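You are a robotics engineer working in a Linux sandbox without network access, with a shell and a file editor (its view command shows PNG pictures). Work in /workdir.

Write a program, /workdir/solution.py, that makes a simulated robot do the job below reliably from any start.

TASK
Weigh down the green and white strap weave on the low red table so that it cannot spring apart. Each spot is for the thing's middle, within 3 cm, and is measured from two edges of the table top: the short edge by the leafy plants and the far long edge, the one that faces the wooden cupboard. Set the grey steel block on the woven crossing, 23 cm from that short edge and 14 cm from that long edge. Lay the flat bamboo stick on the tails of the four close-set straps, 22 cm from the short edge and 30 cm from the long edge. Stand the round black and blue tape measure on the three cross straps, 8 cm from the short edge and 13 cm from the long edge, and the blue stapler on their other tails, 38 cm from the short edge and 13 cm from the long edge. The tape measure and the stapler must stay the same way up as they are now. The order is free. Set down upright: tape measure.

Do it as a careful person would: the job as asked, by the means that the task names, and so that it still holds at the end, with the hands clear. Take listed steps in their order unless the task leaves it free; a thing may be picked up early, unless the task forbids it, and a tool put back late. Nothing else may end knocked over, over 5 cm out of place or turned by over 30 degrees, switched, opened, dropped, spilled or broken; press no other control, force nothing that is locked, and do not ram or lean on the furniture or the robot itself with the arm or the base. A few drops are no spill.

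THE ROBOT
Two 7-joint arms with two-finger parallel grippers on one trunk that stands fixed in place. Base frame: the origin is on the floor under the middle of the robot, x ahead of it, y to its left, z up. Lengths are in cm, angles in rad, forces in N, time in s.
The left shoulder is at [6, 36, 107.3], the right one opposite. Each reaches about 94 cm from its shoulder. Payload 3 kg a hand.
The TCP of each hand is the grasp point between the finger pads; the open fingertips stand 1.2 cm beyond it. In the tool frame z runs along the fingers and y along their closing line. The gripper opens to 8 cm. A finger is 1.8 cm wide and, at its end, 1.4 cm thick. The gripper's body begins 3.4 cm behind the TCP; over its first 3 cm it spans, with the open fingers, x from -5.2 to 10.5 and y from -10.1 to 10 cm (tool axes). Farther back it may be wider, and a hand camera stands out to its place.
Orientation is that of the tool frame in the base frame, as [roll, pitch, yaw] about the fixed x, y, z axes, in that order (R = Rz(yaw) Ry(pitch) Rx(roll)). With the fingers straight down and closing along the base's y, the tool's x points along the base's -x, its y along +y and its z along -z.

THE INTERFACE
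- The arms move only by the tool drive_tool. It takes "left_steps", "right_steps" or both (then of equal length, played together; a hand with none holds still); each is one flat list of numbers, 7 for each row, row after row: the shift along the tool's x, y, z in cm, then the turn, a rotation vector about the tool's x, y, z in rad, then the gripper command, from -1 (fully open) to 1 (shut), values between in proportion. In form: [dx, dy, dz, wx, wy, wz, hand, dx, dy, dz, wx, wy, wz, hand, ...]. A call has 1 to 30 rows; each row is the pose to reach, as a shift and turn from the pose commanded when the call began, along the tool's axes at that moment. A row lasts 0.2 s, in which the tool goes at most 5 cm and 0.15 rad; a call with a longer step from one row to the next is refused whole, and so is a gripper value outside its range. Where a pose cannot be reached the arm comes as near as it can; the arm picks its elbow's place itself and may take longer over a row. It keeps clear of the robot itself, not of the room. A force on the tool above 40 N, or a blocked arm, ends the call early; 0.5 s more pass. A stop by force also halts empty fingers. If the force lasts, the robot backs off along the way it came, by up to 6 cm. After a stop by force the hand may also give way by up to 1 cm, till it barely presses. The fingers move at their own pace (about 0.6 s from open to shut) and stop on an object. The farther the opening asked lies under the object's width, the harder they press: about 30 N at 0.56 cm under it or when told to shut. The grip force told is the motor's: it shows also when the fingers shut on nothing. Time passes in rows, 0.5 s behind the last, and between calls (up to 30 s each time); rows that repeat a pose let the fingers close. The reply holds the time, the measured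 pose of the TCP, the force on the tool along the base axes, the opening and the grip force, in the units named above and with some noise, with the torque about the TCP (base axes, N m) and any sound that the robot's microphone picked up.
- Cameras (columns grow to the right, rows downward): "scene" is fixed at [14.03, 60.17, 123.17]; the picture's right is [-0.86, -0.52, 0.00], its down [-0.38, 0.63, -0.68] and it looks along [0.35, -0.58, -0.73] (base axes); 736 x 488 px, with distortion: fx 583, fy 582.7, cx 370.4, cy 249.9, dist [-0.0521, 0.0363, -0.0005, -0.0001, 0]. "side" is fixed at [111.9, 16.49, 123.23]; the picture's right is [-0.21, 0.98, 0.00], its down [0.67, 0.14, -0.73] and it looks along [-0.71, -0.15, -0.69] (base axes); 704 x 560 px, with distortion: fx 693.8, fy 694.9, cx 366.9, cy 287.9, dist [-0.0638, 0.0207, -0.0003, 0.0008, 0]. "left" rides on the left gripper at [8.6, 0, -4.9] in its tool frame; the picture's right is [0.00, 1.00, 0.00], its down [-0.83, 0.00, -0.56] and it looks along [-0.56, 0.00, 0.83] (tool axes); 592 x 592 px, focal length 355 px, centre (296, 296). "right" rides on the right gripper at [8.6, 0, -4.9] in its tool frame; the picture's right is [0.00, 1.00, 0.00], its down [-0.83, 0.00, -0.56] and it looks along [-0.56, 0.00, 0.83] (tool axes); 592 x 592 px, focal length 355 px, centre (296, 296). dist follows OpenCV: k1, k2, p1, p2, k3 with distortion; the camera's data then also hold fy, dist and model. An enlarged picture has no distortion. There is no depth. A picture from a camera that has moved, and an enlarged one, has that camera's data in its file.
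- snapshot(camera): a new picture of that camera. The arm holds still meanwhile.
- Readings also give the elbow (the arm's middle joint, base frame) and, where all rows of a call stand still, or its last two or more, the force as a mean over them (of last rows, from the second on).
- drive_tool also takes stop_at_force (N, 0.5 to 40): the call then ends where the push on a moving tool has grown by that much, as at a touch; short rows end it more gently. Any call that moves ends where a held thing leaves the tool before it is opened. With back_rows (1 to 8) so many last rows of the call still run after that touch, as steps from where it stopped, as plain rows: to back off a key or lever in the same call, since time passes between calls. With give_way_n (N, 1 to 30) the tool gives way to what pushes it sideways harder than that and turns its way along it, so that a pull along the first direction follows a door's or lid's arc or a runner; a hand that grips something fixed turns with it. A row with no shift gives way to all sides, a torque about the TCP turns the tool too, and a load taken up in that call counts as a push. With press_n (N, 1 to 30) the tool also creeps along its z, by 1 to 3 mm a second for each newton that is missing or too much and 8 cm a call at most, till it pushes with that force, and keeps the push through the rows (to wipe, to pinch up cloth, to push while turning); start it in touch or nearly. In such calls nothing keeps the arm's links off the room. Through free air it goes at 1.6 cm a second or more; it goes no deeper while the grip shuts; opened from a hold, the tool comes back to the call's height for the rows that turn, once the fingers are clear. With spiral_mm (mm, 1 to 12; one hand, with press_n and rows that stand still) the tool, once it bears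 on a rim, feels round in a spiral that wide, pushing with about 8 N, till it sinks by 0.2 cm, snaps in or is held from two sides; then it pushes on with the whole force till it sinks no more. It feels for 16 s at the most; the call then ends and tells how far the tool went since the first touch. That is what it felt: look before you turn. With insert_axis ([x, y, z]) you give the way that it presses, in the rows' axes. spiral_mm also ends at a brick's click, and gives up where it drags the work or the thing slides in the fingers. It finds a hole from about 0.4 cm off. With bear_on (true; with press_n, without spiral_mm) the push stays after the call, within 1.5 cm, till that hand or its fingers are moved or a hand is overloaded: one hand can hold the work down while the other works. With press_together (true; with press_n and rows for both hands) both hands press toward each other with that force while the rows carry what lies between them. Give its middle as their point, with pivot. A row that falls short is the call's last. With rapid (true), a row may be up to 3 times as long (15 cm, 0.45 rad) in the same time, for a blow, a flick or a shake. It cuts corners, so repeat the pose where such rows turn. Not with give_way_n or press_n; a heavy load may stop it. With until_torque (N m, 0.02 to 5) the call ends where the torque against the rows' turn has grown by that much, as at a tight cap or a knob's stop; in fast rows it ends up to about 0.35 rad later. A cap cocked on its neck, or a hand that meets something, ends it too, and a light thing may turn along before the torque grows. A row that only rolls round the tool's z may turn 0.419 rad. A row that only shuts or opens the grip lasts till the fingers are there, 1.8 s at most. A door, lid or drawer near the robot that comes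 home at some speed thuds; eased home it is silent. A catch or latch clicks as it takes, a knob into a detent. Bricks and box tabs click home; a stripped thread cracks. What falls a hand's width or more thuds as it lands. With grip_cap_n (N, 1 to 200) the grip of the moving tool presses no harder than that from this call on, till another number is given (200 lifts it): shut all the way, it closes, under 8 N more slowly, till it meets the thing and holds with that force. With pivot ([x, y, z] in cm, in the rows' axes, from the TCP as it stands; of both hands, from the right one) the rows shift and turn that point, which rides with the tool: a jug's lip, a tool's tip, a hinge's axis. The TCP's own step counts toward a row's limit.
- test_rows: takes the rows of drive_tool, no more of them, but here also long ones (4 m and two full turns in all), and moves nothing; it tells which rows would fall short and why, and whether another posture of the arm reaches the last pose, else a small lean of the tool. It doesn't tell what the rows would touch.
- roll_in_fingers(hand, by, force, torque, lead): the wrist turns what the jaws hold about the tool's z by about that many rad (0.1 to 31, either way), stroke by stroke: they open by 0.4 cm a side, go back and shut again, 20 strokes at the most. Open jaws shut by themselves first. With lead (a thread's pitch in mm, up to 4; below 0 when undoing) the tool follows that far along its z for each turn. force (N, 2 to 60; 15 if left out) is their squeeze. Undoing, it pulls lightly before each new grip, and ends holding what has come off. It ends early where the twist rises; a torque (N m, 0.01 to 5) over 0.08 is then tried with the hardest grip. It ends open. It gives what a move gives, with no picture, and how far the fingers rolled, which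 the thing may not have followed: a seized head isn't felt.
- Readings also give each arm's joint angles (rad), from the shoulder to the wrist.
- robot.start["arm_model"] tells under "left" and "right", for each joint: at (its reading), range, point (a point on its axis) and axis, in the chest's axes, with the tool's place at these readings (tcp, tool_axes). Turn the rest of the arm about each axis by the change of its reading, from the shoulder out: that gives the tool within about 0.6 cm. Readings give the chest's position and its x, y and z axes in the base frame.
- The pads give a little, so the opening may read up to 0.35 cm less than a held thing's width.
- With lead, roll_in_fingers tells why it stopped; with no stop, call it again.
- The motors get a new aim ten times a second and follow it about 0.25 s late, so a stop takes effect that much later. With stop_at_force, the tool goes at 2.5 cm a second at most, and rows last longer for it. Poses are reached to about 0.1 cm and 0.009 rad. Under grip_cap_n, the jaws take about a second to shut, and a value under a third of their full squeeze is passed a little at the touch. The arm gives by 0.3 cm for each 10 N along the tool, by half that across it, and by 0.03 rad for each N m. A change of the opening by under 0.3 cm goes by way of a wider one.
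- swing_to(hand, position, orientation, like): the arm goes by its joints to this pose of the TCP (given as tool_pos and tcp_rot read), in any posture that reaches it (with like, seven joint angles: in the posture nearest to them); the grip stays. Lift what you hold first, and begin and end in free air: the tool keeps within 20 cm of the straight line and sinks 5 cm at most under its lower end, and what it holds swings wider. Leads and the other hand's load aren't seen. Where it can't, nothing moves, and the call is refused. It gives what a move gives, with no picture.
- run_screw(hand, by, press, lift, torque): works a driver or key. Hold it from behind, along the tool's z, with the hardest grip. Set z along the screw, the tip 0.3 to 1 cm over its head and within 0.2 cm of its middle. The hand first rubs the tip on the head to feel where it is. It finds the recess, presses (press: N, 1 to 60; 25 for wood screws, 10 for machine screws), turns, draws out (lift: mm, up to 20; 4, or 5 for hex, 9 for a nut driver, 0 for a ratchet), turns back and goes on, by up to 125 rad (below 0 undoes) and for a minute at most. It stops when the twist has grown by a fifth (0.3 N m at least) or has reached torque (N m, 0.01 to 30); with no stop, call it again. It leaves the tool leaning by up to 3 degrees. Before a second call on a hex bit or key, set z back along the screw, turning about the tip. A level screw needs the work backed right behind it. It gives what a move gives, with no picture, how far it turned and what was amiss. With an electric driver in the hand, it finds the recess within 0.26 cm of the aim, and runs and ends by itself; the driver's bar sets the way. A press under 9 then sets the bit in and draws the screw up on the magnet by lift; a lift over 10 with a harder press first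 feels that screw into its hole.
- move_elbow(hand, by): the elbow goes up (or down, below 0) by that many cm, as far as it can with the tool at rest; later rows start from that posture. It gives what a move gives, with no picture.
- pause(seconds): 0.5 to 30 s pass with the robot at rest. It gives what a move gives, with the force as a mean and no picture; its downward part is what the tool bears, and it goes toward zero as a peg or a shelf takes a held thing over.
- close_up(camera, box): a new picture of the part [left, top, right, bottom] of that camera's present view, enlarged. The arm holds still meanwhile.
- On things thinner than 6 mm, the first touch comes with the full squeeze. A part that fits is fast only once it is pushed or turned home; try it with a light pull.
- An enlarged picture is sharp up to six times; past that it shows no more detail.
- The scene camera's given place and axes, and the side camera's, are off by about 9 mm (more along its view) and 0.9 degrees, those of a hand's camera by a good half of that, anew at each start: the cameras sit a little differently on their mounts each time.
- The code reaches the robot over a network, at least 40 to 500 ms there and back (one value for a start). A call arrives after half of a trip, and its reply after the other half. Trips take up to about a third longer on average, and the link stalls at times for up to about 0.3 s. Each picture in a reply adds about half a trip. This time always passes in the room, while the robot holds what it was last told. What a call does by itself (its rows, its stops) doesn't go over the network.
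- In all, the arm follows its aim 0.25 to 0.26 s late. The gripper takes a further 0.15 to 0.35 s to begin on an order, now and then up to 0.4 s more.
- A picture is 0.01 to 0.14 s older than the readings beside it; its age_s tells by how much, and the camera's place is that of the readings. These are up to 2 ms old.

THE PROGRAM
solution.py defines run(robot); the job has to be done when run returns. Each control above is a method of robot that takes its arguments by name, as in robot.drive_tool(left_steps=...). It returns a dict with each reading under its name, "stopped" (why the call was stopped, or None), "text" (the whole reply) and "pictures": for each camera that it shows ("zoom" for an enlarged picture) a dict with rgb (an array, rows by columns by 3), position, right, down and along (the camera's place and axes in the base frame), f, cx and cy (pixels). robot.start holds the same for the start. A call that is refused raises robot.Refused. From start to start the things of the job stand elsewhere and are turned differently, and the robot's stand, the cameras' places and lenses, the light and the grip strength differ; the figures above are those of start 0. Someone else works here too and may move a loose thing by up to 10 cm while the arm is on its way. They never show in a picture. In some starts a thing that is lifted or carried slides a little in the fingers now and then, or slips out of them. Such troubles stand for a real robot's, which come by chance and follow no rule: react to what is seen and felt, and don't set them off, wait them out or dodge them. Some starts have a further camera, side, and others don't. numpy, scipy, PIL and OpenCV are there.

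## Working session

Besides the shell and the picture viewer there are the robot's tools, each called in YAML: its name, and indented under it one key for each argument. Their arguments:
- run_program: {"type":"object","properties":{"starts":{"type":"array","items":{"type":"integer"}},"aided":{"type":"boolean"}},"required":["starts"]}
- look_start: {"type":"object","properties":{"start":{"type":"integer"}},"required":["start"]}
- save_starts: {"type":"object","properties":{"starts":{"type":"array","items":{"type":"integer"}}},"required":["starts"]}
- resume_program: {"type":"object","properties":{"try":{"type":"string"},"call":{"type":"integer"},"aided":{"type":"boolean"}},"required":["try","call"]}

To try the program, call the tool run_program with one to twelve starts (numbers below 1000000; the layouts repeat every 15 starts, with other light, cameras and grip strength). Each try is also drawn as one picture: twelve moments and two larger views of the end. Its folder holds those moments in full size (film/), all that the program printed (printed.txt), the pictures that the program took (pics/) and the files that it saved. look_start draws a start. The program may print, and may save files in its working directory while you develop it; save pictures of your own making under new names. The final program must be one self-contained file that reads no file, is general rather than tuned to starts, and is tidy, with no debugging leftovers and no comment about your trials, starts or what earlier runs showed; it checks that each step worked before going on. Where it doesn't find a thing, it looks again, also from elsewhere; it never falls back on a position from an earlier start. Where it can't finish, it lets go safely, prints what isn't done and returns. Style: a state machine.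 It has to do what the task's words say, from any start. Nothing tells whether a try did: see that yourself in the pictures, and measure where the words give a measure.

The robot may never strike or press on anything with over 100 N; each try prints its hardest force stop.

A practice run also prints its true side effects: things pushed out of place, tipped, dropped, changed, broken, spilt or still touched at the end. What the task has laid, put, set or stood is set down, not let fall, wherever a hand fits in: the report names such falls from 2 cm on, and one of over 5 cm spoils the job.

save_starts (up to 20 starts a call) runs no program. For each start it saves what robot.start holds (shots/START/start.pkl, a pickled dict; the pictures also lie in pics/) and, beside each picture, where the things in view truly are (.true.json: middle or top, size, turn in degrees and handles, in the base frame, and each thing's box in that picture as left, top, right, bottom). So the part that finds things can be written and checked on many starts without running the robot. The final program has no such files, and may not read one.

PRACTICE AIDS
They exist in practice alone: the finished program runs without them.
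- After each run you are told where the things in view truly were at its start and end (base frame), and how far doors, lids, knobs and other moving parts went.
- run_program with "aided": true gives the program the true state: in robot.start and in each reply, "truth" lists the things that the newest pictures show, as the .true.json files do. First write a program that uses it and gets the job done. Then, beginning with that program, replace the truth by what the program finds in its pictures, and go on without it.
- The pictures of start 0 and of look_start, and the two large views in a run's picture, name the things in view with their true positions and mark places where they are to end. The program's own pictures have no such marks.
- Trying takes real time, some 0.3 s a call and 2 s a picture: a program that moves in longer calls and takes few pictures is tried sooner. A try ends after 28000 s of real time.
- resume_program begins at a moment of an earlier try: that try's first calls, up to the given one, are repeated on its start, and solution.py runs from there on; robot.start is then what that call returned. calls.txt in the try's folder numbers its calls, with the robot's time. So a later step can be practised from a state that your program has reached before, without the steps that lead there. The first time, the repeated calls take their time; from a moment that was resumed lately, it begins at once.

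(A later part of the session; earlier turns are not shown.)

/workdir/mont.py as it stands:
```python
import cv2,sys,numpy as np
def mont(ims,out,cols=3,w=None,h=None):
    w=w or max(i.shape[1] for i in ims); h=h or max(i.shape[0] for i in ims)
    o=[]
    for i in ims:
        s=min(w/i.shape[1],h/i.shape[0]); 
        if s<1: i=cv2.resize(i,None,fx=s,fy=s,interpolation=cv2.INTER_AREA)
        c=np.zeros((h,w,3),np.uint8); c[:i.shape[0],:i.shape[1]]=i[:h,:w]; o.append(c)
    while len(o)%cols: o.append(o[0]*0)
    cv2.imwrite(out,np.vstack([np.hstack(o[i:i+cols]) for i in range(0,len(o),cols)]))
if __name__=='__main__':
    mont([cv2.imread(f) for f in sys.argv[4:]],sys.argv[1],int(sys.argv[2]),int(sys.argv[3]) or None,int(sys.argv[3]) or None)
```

View /workdir/my/a.png

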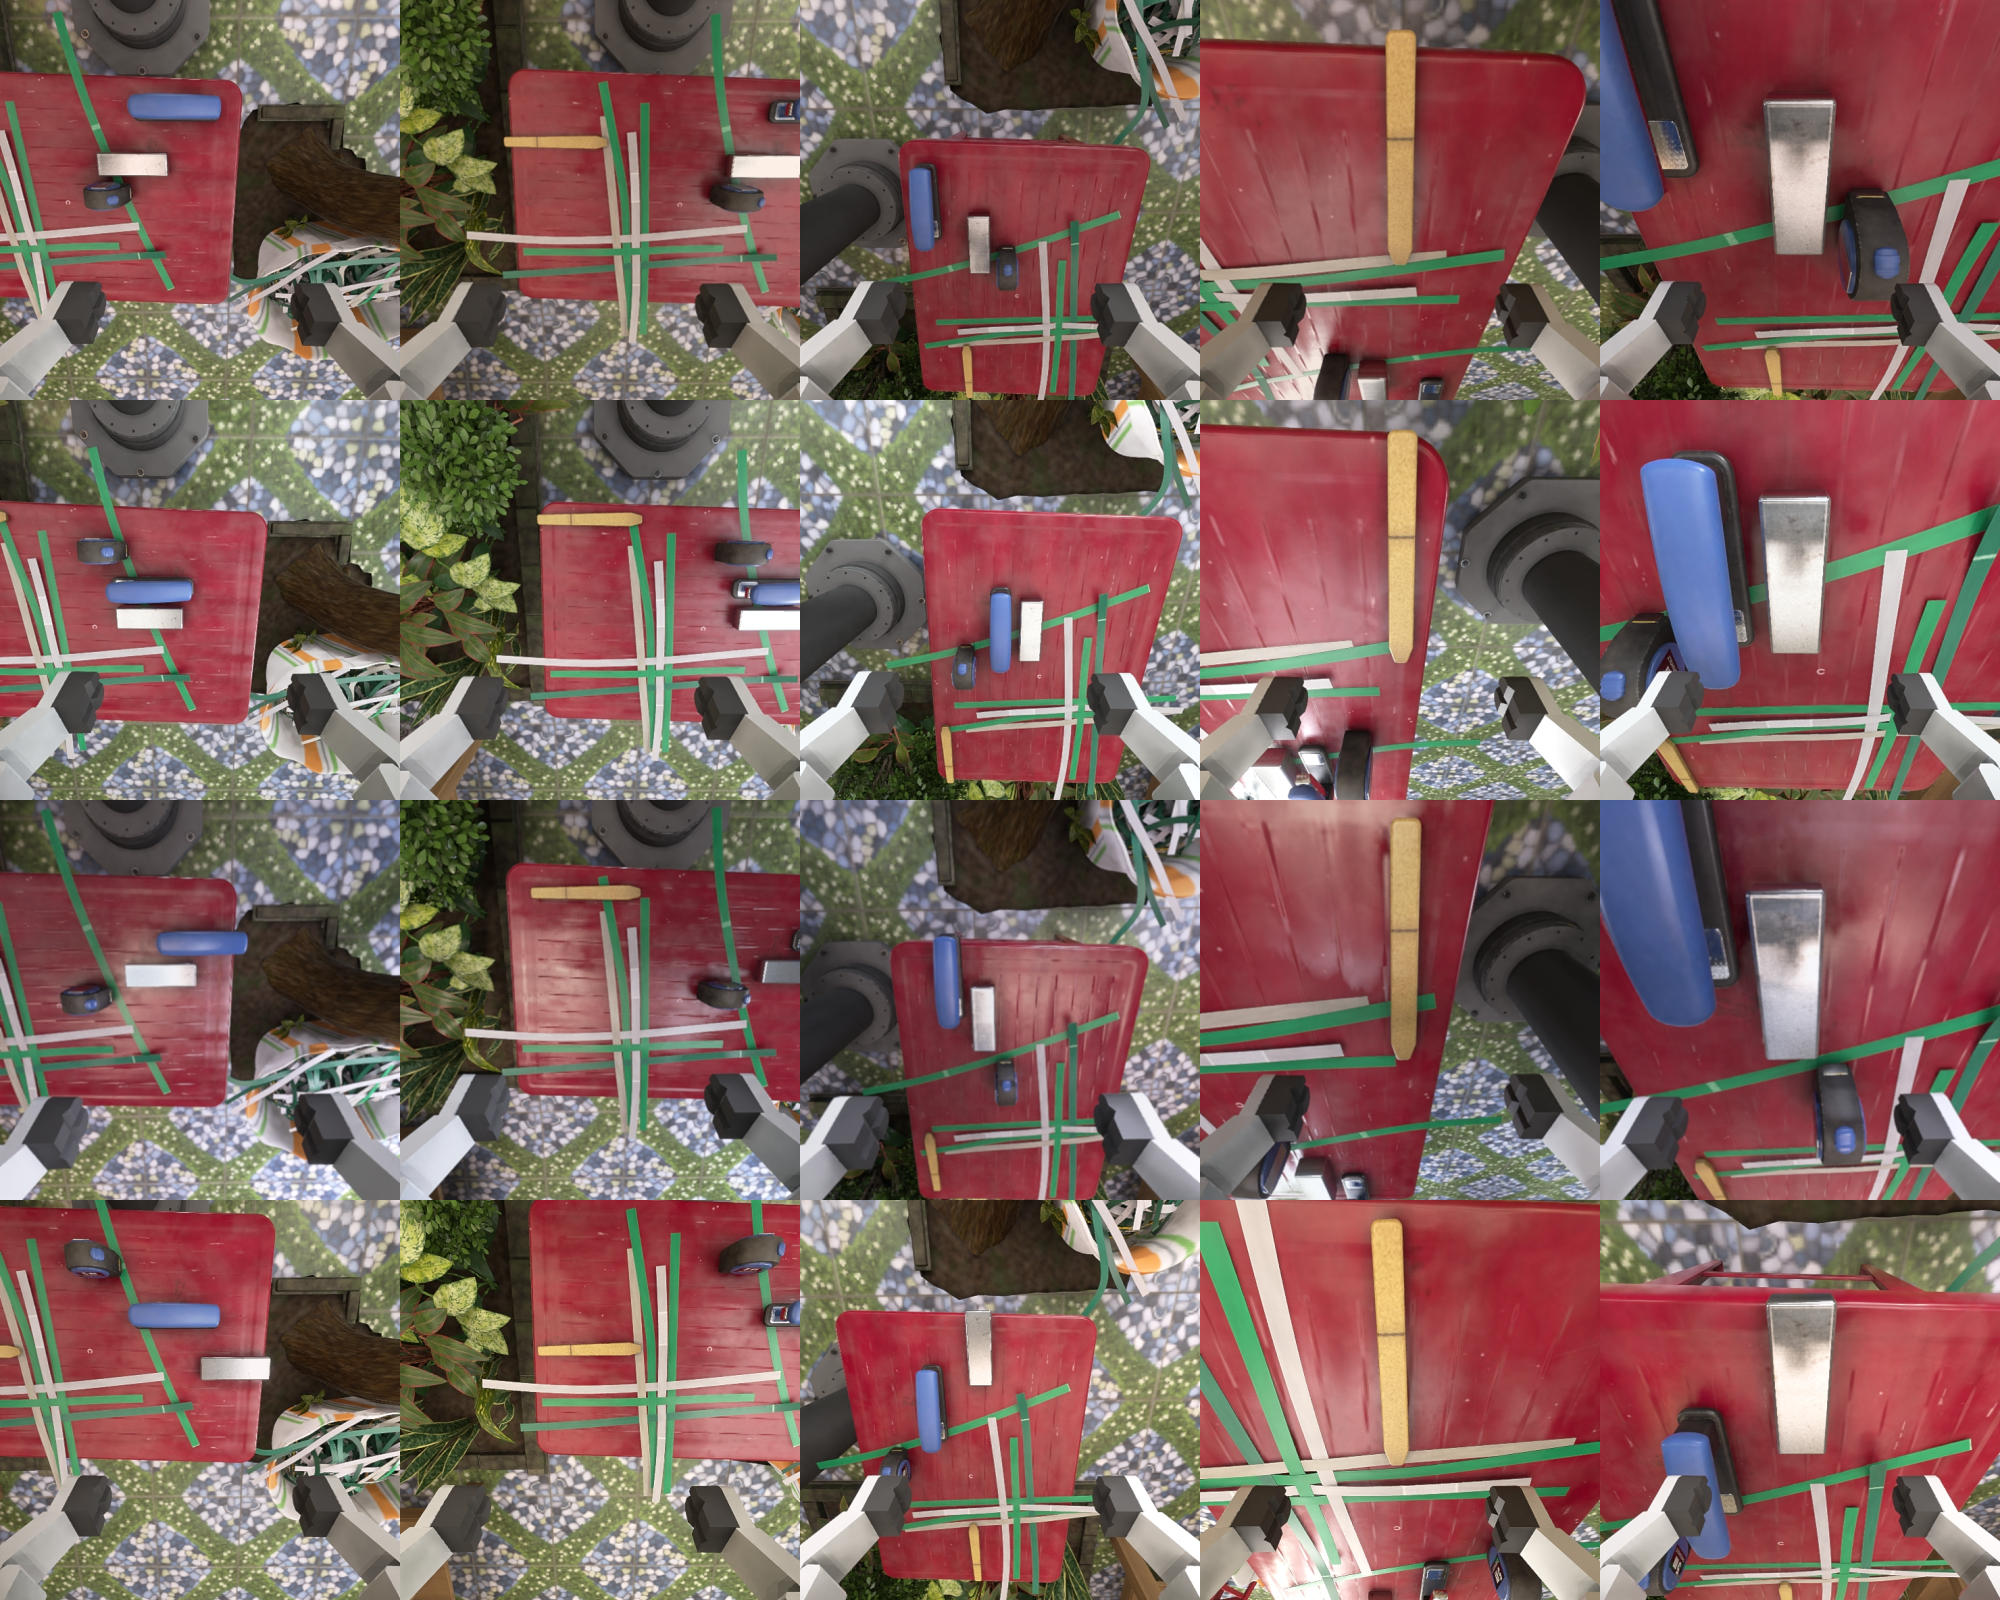

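```bash
cd /workdir; mkdir -p parts; cat > parts/00_head.py <<'E'
"""Weigh down the strap weave on the low red table with four things.

The hand cameras survey the table and calibrate themselves on the straps. A
state machine then plans, grasps, carries, sets down and checks one thing at a
time. Lengths are in cm, angles in rad, and places in the robot's base frame.
"""
import itertools
from dataclasses import dataclass, field, replace

import cv2
import numpy as np
from scipy.ndimage import map_coordinates
from scipy.optimize import least_squares, minimize
from scipy.spatial.transform import Rotation

HANDS = ("left", "right")
UP = np.array([0.0, 0.0, 1.0])


# ---------------------------------------------------------------- geometry

def turn(yaw):
    """Rotation about the vertical."""
    c, s = np.cos(yaw), np.sin(yaw)
    return np.array([[c, -s, 0.0], [s, c, 0.0], [0.0, 0.0, 1.0]])


def wrap(angle, period=2 * np.pi):
    return (angle + period / 2) % period - period / 2


def tool_axes(yaw, tilt=0.0):
    """Fingers down and closing across the direction yaw, leaning by tilt."""
    lean = Rotation.from_rotvec([0.0, tilt, 0.0]).as_matrix()
    return turn(yaw) @ np.diag([-1.0, 1.0, -1.0]) @ lean

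E
cat > parts/10_view.py <<'E'

# ---------------------------------------------------------------- pictures

@dataclass
class Grid:
    """A level raster; its rows run along x and its columns along y."""
    origin: np.ndarray
    shape: tuple
    cell: float

    @classmethod
    def around(cls, middle, reach, cell):
        reach = np.broadcast_to(np.asarray(reach, float), 2)
        return cls(np.asarray(middle[:2]) - reach, tuple((2 * reach / cell).astype(int) + 1), cell)

    def place(self, index):
        return self.origin + np.asarray(index) * self.cell

    def index(self, place):
        return (np.asarray(place)[..., :2] - self.origin) / self.cell


class View:
    """A picture of a hand camera, with the correction of that camera's mount."""

    def __init__(self, hand, picture, mounts):
        self.hand, self.mounts = hand, mounts
        self.rgb = np.ascontiguousarray(picture["rgb"], np.uint8)
        self.told_position = np.array(picture["position"], float)
        self.told_axes = np.array([picture["right"], picture["down"], picture["along"]], float)
        f = picture["f"]
        self.lens = np.array([[f, 0, picture["cx"]], [0, picture.get("fy", f), picture["cy"]], [0, 0, 1.0]])
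        if picture.get("dist") is not None:
            self.rgb = cv2.undistort(self.rgb, self.lens, np.array(picture["dist"], float))
        self.lens[:2, 2] -= 0.5
        self.open_sight = self._past_the_fingers()
        self.colours = colour_classes(self.rgb)

    def _past_the_fingers(self):
        """1 where the opened fingers cannot hide the scene."""
        height, width = self.rgb.shape[:2]
        mask = np.ones((height, width), np.float32)
        finger = np.array([(0, 0.81), (0.13, 0.66), (0.33, 0.66), (0.33, 0.91), (0.18, 1), (0, 1)])
        for outline in (finger, (1, 0) + finger * (-1, 1)):
            cv2.fillPoly(mask, [np.int32(outline * (width, height))], 0)
        return mask

    def frame(self, mount=None):
        mount = self.mounts[self.hand] if mount is None else mount
        axes = Rotation.from_rotvec(mount[3:]).as_matrix() @ self.told_axes
        return self.told_position + mount[:3] @ self.told_axes, axes

    def matrix(self, mount=None):
        position, axes = self.frame(mount)
        return self.lens @ np.c_[axes, -axes @ position]

    def project(self, points):
        return project(self.matrix(), points)

    def from_above(self, image, grid, height):
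        """The image as it falls on the level plane at that height."""
        to_world = np.array([[0, grid.cell, grid.origin[0]], [grid.cell, 0, grid.origin[1]],
                             [0, 0, height], [0, 0, 1]])
        warp = self.matrix() @ to_world
        flat = cv2.warpPerspective(image, warp, grid.shape[::-1],
                                   flags=cv2.INTER_LINEAR | cv2.WARP_INVERSE_MAP)
        rows, columns = np.ogrid[:grid.shape[0], :grid.shape[1]]
        flat[warp[2, 0] * columns + warp[2, 1] * rows + warp[2, 2] < 1.0] = 0
        return flat


def project(matrix, points):
    seen = np.asarray(points, float) @ matrix[:, :3].T + matrix[:, 3]
    return seen[..., :2] / np.maximum(seen[..., 2:], 0.5)


def ramp(value, low, high):
    return np.clip((value - low) / (high - low), 0.0, 1.0)


def colour_classes(rgb):
    """How much each pixel looks like each material, from 0 to 1."""
    r, g, b = cv2.split(cv2.GaussianBlur(rgb, (0, 0), 0.7).astype(np.float32) + 8)
    warm, yellow = np.log(r / g), np.log(g / b)
    light = (r + g + b) / 3
    red = ramp(warm, 0.22, 0.42) * (1 - ramp(yellow, 0.2, 0.35))
    green = ramp(-warm, 0.2, 0.4) * ramp(yellow, -0.1, 0.0)
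    blue = ramp(-yellow, 0.12, 0.28) * ramp(-warm, -0.05, 0.08)
    tan = ramp(yellow, 0.2, 0.36) * ramp(warm, 0.02, 0.1) * ramp(light, 60, 85)
    plain = np.clip(1 - red - green - blue - tan, 0, 1)
    pale = ramp(light, 95, 125)
    return {"red": red, "green": green, "blue": blue, "tan": tan,
            "pale": plain * pale, "dark": plain * (1 - pale)}


# ------------------------------------------------------------- calibration

WORKSPACE = ((55.0, 0.0), (45.0, 55.0))


def red_from_above(views, grid, height):
    """Per view, the red of the table on a level plane, and where that view reaches."""
    return (np.array([v.from_above(v.colours["red"] * v.open_sight, grid, height) for v in views]),
            np.array([v.from_above(v.open_sight, grid, height) for v in views]))


def rough_table_height(views):
    """The level at which the views agree best about where the red is."""
    grid = Grid.around(*WORKSPACE, 0.5)
    heights = np.arange(30.0, min(v.told_position[2] for v in views) - 10)

    def agreement(height):
        red, seen = red_from_above(views, grid, height)
        both = (red.sum(0) ** 2 - (red ** 2).sum(0)).sum()
        either = (red.sum(0) * seen.sum(0) - (red * seen).sum(0)).sum()
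        return both / (either + 1)

    return max(heights, key=agreement)


def match_marks(views, height, search):
    """Pixels (marks, views, 2) of corners on the table, NaN where a view misses one."""
    grid = Grid.around(*WORKSPACE, 0.1)
    half, reach = 11, int(search / grid.cell)
    flats = [v.from_above(v.rgb, grid, height) for v in views]
    reds, seens = red_from_above(views, grid, height)
    wide = np.ones((2 * half + 3,) * 2, np.uint8)
    usable = [cv2.erode(np.uint8(seen > 0.99), wide, borderValue=0) for seen in seens]
    tracks = []
    for source, flat in enumerate(flats):
        near_red = np.uint8(cv2.blur(reds[source], (41, 41)) > 0.25) * usable[source]
        corners = cv2.goodFeaturesToTrack(flat[..., 1], 60, 0.004, 10, mask=near_red, blockSize=7)
        for column, row in ([] if corners is None else corners[:, 0].astype(int)):
            patch = flat[row - half:row + half + 1, column - half:column + half + 1]
            track = np.full((len(views), 2), np.nan)
            for i, other in enumerate(flats):
                spot = (row, column) if i == source else find_patch(other, patch, row, column, reach)
                if spot is not None and usable[i][int(spot[0]), int(spot[1])]:
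                    track[i] = views[i].project([*grid.place(spot), height])
            if np.isfinite(track[:, 0]).sum() >= 3:
                tracks.append(track)
    return np.array(tracks).reshape(-1, len(views), 2)


def find_patch(image, patch, row, column, reach):
    """Row and column of the one clear match of the patch near a place, or None."""
    half = len(patch) // 2
    top, left = max(row - half - reach, 0), max(column - half - reach, 0)
    window = image[top:row + half + reach + 1, left:column + half + reach + 1]
    likeness = cv2.matchTemplate(window, patch, cv2.TM_CCOEFF_NORMED)
    r, c = np.unravel_index(likeness.argmax(), likeness.shape)
    if likeness[r, c] < 0.85 or not (0 < r < likeness.shape[0] - 1 and 0 < c < likeness.shape[1] - 1):
        return None
    around = likeness[r - 1:r + 2, c - 1:c + 2].astype(float)
    likeness[max(r - 4, 0):r + 5, max(c - 4, 0):c + 5] = 0
    if likeness.max() > around[1, 1] - 0.03:
        return None
    slope = np.array([around[2, 1] - around[0, 1], around[1, 2] - around[1, 0]]) / 2
    cross = (around[2, 2] + around[0, 0] - around[0, 2] - around[2, 0]) / 4
    bend = np.array([[np.diff(around[:, 1], 2)[0], cross], [cross, np.diff(around[1], 2)[0]]])
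    step = np.clip(-np.linalg.pinv(bend) @ slope, -1, 1)
    return top + half + r + step[0], left + half + c + step[1]


def triangulate(matrices, tracks):
    """The marks' places, and by how many pixels each sighting misses its mark."""
    seen = np.isfinite(tracks[..., 0])
    pixels = np.nan_to_num(tracks)
    lines = (pixels[..., None] * matrices[:, None, 2] - matrices[:, :2]) * seen[..., None, None]
    lines = lines.reshape(len(tracks), -1, 4)
    normal = np.einsum("nki,nkj->nij", lines, lines)
    marks = -np.linalg.solve(normal[:, :3, :3], normal[:, :3, 3:])[..., 0]
    misses = np.stack([project(matrix, marks) for matrix in matrices], 1) - pixels
    return marks, misses * seen[..., None]


def calibrate(views, mounts):
    """Fit both cameras' mounts to marks on the table; gives the table's height, or None."""
    spread = np.tile([0.5] * 3 + [0.009] * 3, len(HANDS))

    def solve(values, tracks):
        trial = dict(zip(HANDS, np.split(values * spread, len(HANDS))))
        return triangulate(np.array([v.matrix(trial[v.hand]) for v in views]), tracks)

    height, values = rough_table_height(views), np.zeros(len(spread))
    for search, tolerances in ((3.0, (12.0, 4.0, 2.0)), (0.8, (1.5, 1.0))):
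        tracks = match_marks(views, height, search)
        for tolerance in tolerances:
            if len(tracks) < 20:
                return None
            values = least_squares(lambda x: np.r_[solve(x, tracks)[1].ravel(), 0.5 * x], values,
                                   loss="soft_l1", f_scale=0.4).x
            marks, misses = solve(values, tracks)
            good = np.abs(misses).max((1, 2)) < tolerance
            tracks, marks = tracks[good], marks[good]
        if len(tracks) < 20:
            return None
        mounts.update(zip(HANDS, np.split(values * spread, len(HANDS))))
        levels = marks[np.abs(marks[:, 2] - np.median(marks[:, 2])) < 1.0, 2]
        height = np.percentile(levels, 20)
    return float(height)

E
cat > data.py <<'E'
import pickle,glob,numpy as np
def load(S,f):
    sh=pickle.load(open(f,'rb')); mounts={h:np.zeros(6) for h in S.HANDS}
    views=[S.View(c,r['pictures'][c],mounts) for c,r,_ in sh]
    T={}
    for c,r,_ in sh: T.update({t['name']:t for t in r['truth']})
    return views,mounts,T
FILES=sorted(glob.glob('runs/005_*/shots.pkl'))
E
cat parts/*.py > sol.py; cat > t_cal.py <<'E'
import sol as S,data,time,numpy as np
np.set_printoptions(precision=2,suppress=True,linewidth=200)
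for f in data.FILES:
    views,m,T=data.load(S,f); t=time.time()
    r=S.rough_table_height(views[:6])
    h=S.calibrate(views[:6],m); m1={k:v.copy() for k,v in m.items()}; t=time.time()-t
    tr=S.match_marks(views[:6],h,.8); mk,ms=S.triangulate(np.array([v.matrix() for v in views[:6]]),tr)
    h2=S.calibrate(views,m)
    print(f[5:16],r,round(h,2),round(h2,2),len(tr),np.median(np.abs(ms[ms!=0])).round(2),round(t,1),*[m1[k]*[1,1,1,57,57,57] for k in m]); print(' '*42,*[m[k]*[1,1,1,57,57,57] for k in m])
E
python3 t_cal.py
```

```text
005_start30 52.0 52.15 52.09 101 0.11 6.5 [ 0.56 -0.5  -0.29  0.23 -0.3  -0.05] [-0.65  0.18 -0.32  0.32  0.05  0.04]
                                           [ 0.67 -0.58 -0.25  0.3  -0.16  0.06] [-0.74  0.16 -0.25  0.34 -0.04  0.02]
005_start31 52.0 52.17 52.13 102 0.08 5.9 [ 0.08 -0.2  -0.31  0.45  0.41  0.14] [-0.11 -0.08 -0.07 -0.16 -0.11  0.19]
                                           [ 0.07 -0.21 -0.25  0.46  0.39  0.14] [-0.04 -0.08 -0.08 -0.14 -0.03  0.25]
005_start32 52.0 52.28 52.17 108 0.07 5.9 [ 0.02  0.36 -0.48 -0.13 -0.29  0.39] [-0.02  0.28 -0.27 -0.12  0.13 -0.01]
                                           [ 0.09  0.29 -0.39 -0.1  -0.22  0.42] [-0.07  0.14 -0.19  0.    0.08 -0.04]
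005_start33 52.0 52.18 52.14 105 0.07 6.1 [-0.53  0.36 -0.08  0.21  0.07  0.  ] [ 0.18  0.28 -0.43 -0.38  0.22  0.47]
                                           [-0.48  0.41 -0.09  0.15  0.11 -0.03] [ 0.15  0.08 -0.44 -0.19  0.19  0.43]
005_start34 52.0 52.45 52.4 99 0.12 6.8 [ 0.5  -0.65 -1.08  0.32 -0.16  0.28] [-0.15  0.47 -0.57 -0.32 -0.14 -0.04]
                                           [ 0.46 -0.43 -1.1   0.12 -0.23  0.23] [-0.29  0.27 -0.63 -0.08 -0.28 -0.12]
005_start35 52.0 52.09 52.14 85 0.1 7.8 [ 0.36 -0.29  0.87  0.13 -0.46 -0.54] [-0.46  0.19  0.34  0.69 -0.78  0.03]
                                           [ 0.3  -0.2   0.79  0.05 -0.54 -0.61] [-0.38  0.19  0.3   0.7  -0.69 -0.01]
005_start36 52.0 52.03 52.05 141 0.07 7.8 [-0.17  0.51  0.27 -0.31 -0.63 -0.35] [-0.49  0.06  0.23  0.42 -0.7   0.07]
                                           [-0.14  0.49  0.25 -0.27 -0.59 -0.34] [-0.45  0.13  0.2   0.35 -0.66  0.1 ]
005_start37 52.0 52.22 52.16 123 0.08 7.0 [ 0.07  0.17 -0.64 -0.22  0.52 -0.07] [ 0.39 -0.16  0.14  0.28 -0.12  0.2 ]
                                           [-0.03  0.18 -0.59 -0.22  0.42 -0.08] [ 0.48 -0.09  0.17  0.2  -0.02  0.21]
```

```bash
cd /workdir; cat > carve.py <<'E'
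import sol as S,data,numpy as np,cv2,pickle
from scipy.ndimage import map_coordinates
allv=[]
for f in data.FILES:
    views,m,T=data.load(S,f); h=S.calibrate(views,m); allv.append((views,T,h))
pickle.dump([(v[0][0].mounts,v[2]) for v in allv],open('my/cal.pkl','wb'))
from mont import mont
ims=[]
for name,fn,L in (('stapler',lambda c:c['blue'],9),('stapler',lambda c:1-c['red']-c['green'],9),('tape measure',lambda c:c['blue']+c['dark'],5)):
    a,b,z=np.meshgrid(np.arange(-L,L,.1),np.arange(-3,3,.1),np.arange(0,8,.1),indexing='ij')
    num=np.zeros(a.shape);den=num.copy()
    for views,T,h in allv:
        c=T[name]['centre']; P=np.stack([c[0]-b,c[1]+a,h-.1+z],-1)
        for v in views:
            uv=v.project(P); co=[uv[...,1],uv[...,0]]
            w=map_coordinates(v.open_sight,co,order=0); num+=w*map_coordinates(fn(v.colours),co,order=1); den+=w
    F=num/np.maximum(den,1)
    side=F[:,28:33].mean(1).T[::-1]; top=F.max(2).T; cs=F[int(L*10)].T[::-1]
    for im in (side,top,cs):
        im=cv2.applyColorMap(np.uint8(np.clip((im-.5)*2,0,1)*255),cv2.COLORMAP_JET); im=cv2.resize(im,None,fx=3.5,fy=3.5,interpolation=0)
        im[::35]=255; im[:,::35]=255; ims.append(im)
mont(ims,'my/a.png',3)
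cols={'red':(60,60,160),'green':(0,200,0),'blue':(255,80,0),'tan':(0,220,255),'pale':(255,255,255),'dark':(0,0,0)}
ims=[]
for k,i in ((0,2),(1,3),(2,5),(3,7),(4,4),(5,9),(6,6),(7,8)):
    v=allv[k][0][i]; ims+=[v.rgb[:,:,::-1],np.uint8(np.clip(sum(v.colours[n][...,None]*np.array(c) for n,c in cols.items()),0,255))]
mont(ims,'my/b.png',4,440,440)
E
python3 carve.py
```

```text
(no output)
```

View /workdir/my/a.png

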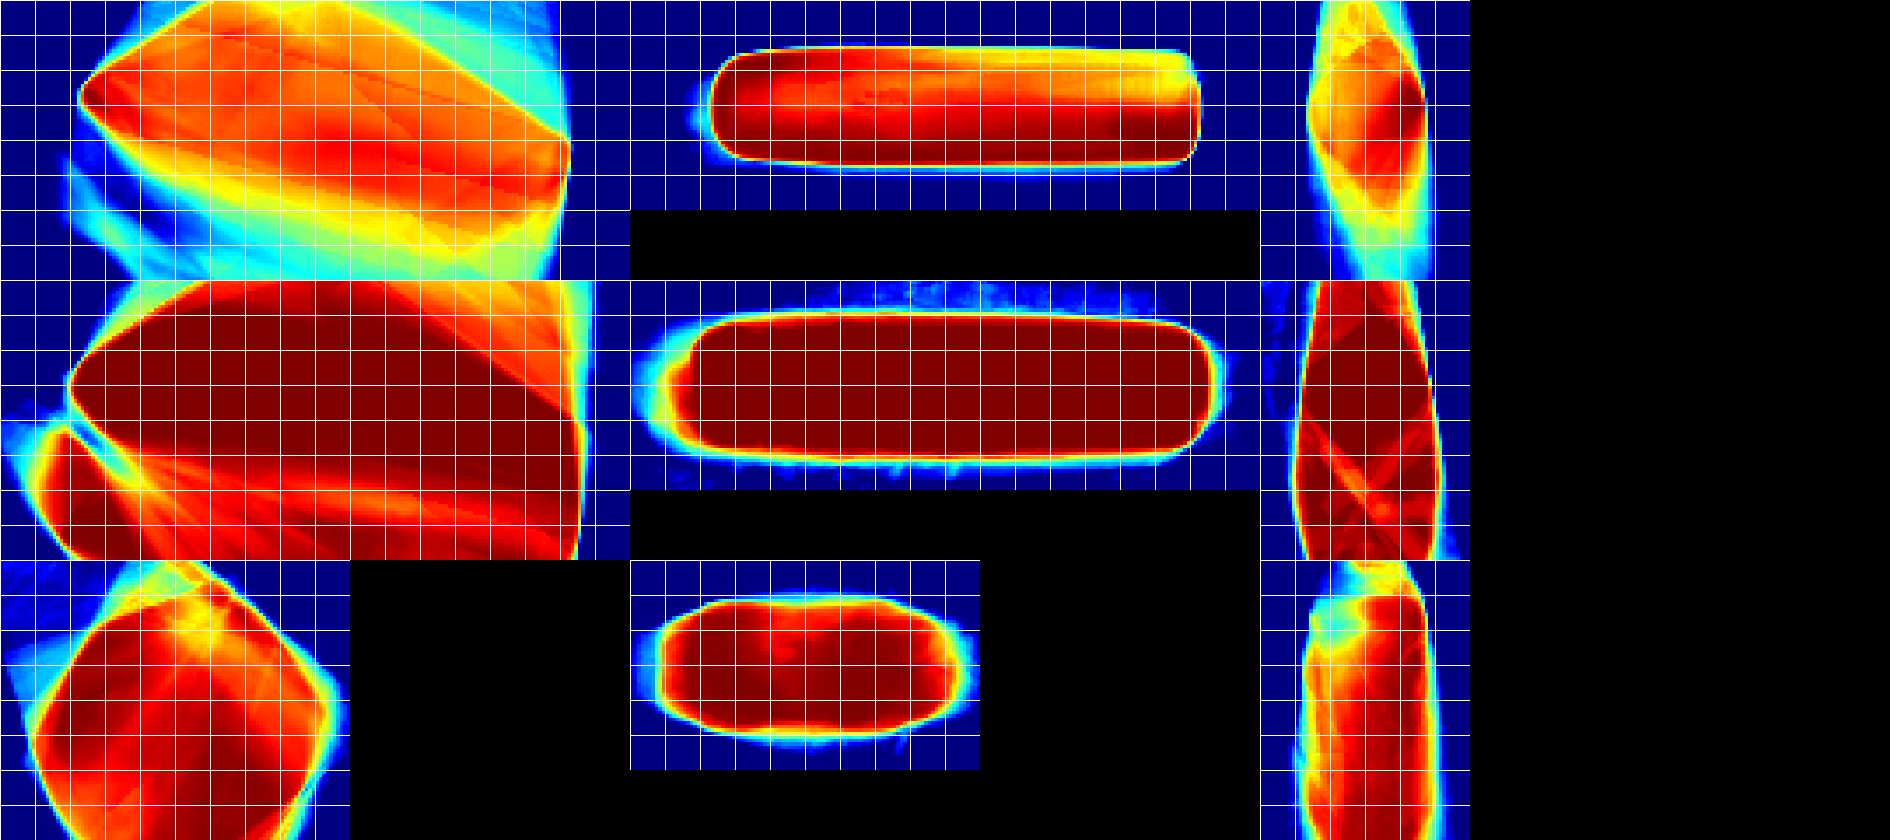

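View /workdir/my/b.png

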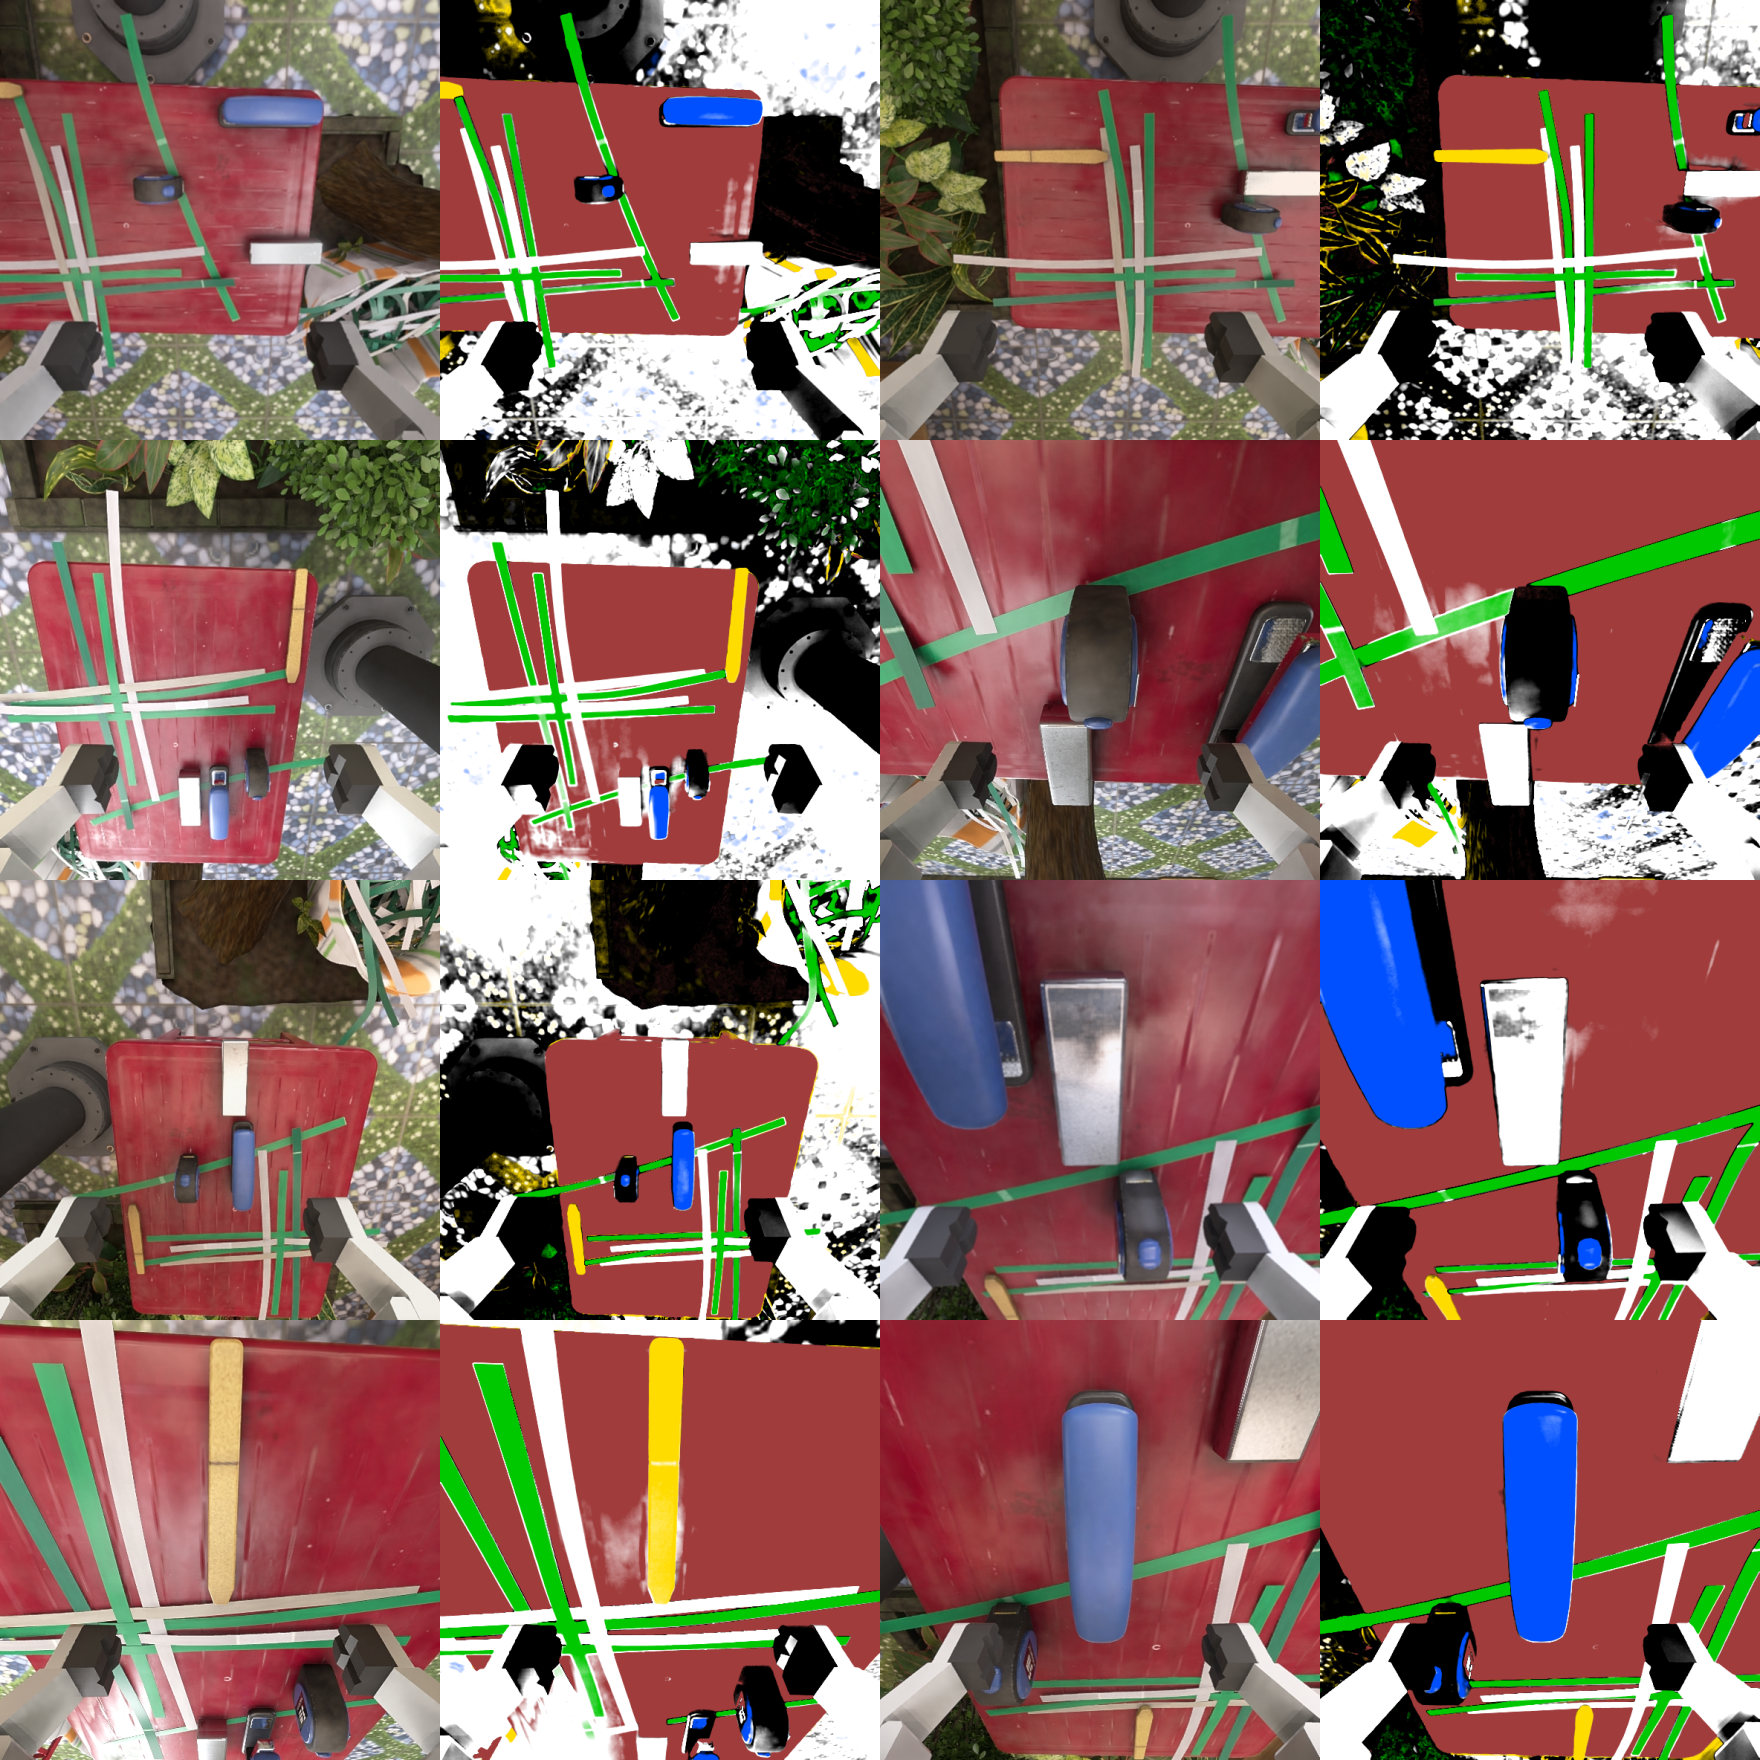

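```bash
cd /workdir; cat > ov.py <<'E'
import sol as S,data,numpy as np,cv2,json
from mont import mont
views,m,T=data.load(S,'runs/003_start0/shots.pkl') if 0 else (None,None,None)
import pickle
sh=pickle.load(open('runs/003_start0/shots.pkl','rb')); m={h:np.zeros(6) for h in S.HANDS}
views=[S.View(c,r['pictures'][c],m) for c,r,_ in sh if c in m]
print(S.calibrate(views,m),m)
def ld(n,hand):
    p=json.load(open(f'runs/004_start0/pics/{n}.json')); p['rgb']=cv2.imread(f'runs/004_start0/pics/{n}.png')[:,:,::-1]; m['side']=np.zeros(6); return S.View(hand,p,m)
ims=[]
def rect(v,c,b,L,R=45):
    a,z=np.meshgrid(np.arange(-L,L,1/R),np.arange(8,-1,-1/R)); uv=v.project(np.stack([c[0]+b+0*a,c[1]+a,52+z],-1)).astype(np.float32)
    im=cv2.remap(v.rgb[:,:,::-1].copy(),uv[...,0],uv[...,1],1); g=im.copy(); g[::R]=255; g[:,::R]=255; g[8*R]=(0,255,255); g[:,L*R]=(0,255,255); return cv2.addWeighted(im,.7,g,.3,0)
ims=[rect(ld('015_zoom','left'),(37.7,28),1.65,9),rect(ld('014_left','left'),(48.5,11.3),1.5,9),rect(views[6],(48.5,11.3),-1.5,9),rect(ld('002_zoom','side'),(48.5,11.3),1.5,9)]
mont(ims,'my/a.png',2)
E
python3 ov.py
```

```text
52.23833960368963 {'left': array([-3.86612082e-01,  1.44291899e-01,  2.66935269e-01, -1.74289643e-05,
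       -8.42394997e-03,  8.42820636e-03]), 'right': array([-0.10017094, -0.01445614, -0.68570092, -0.00376924, -0.00551046,
       -0.00329969])}
```

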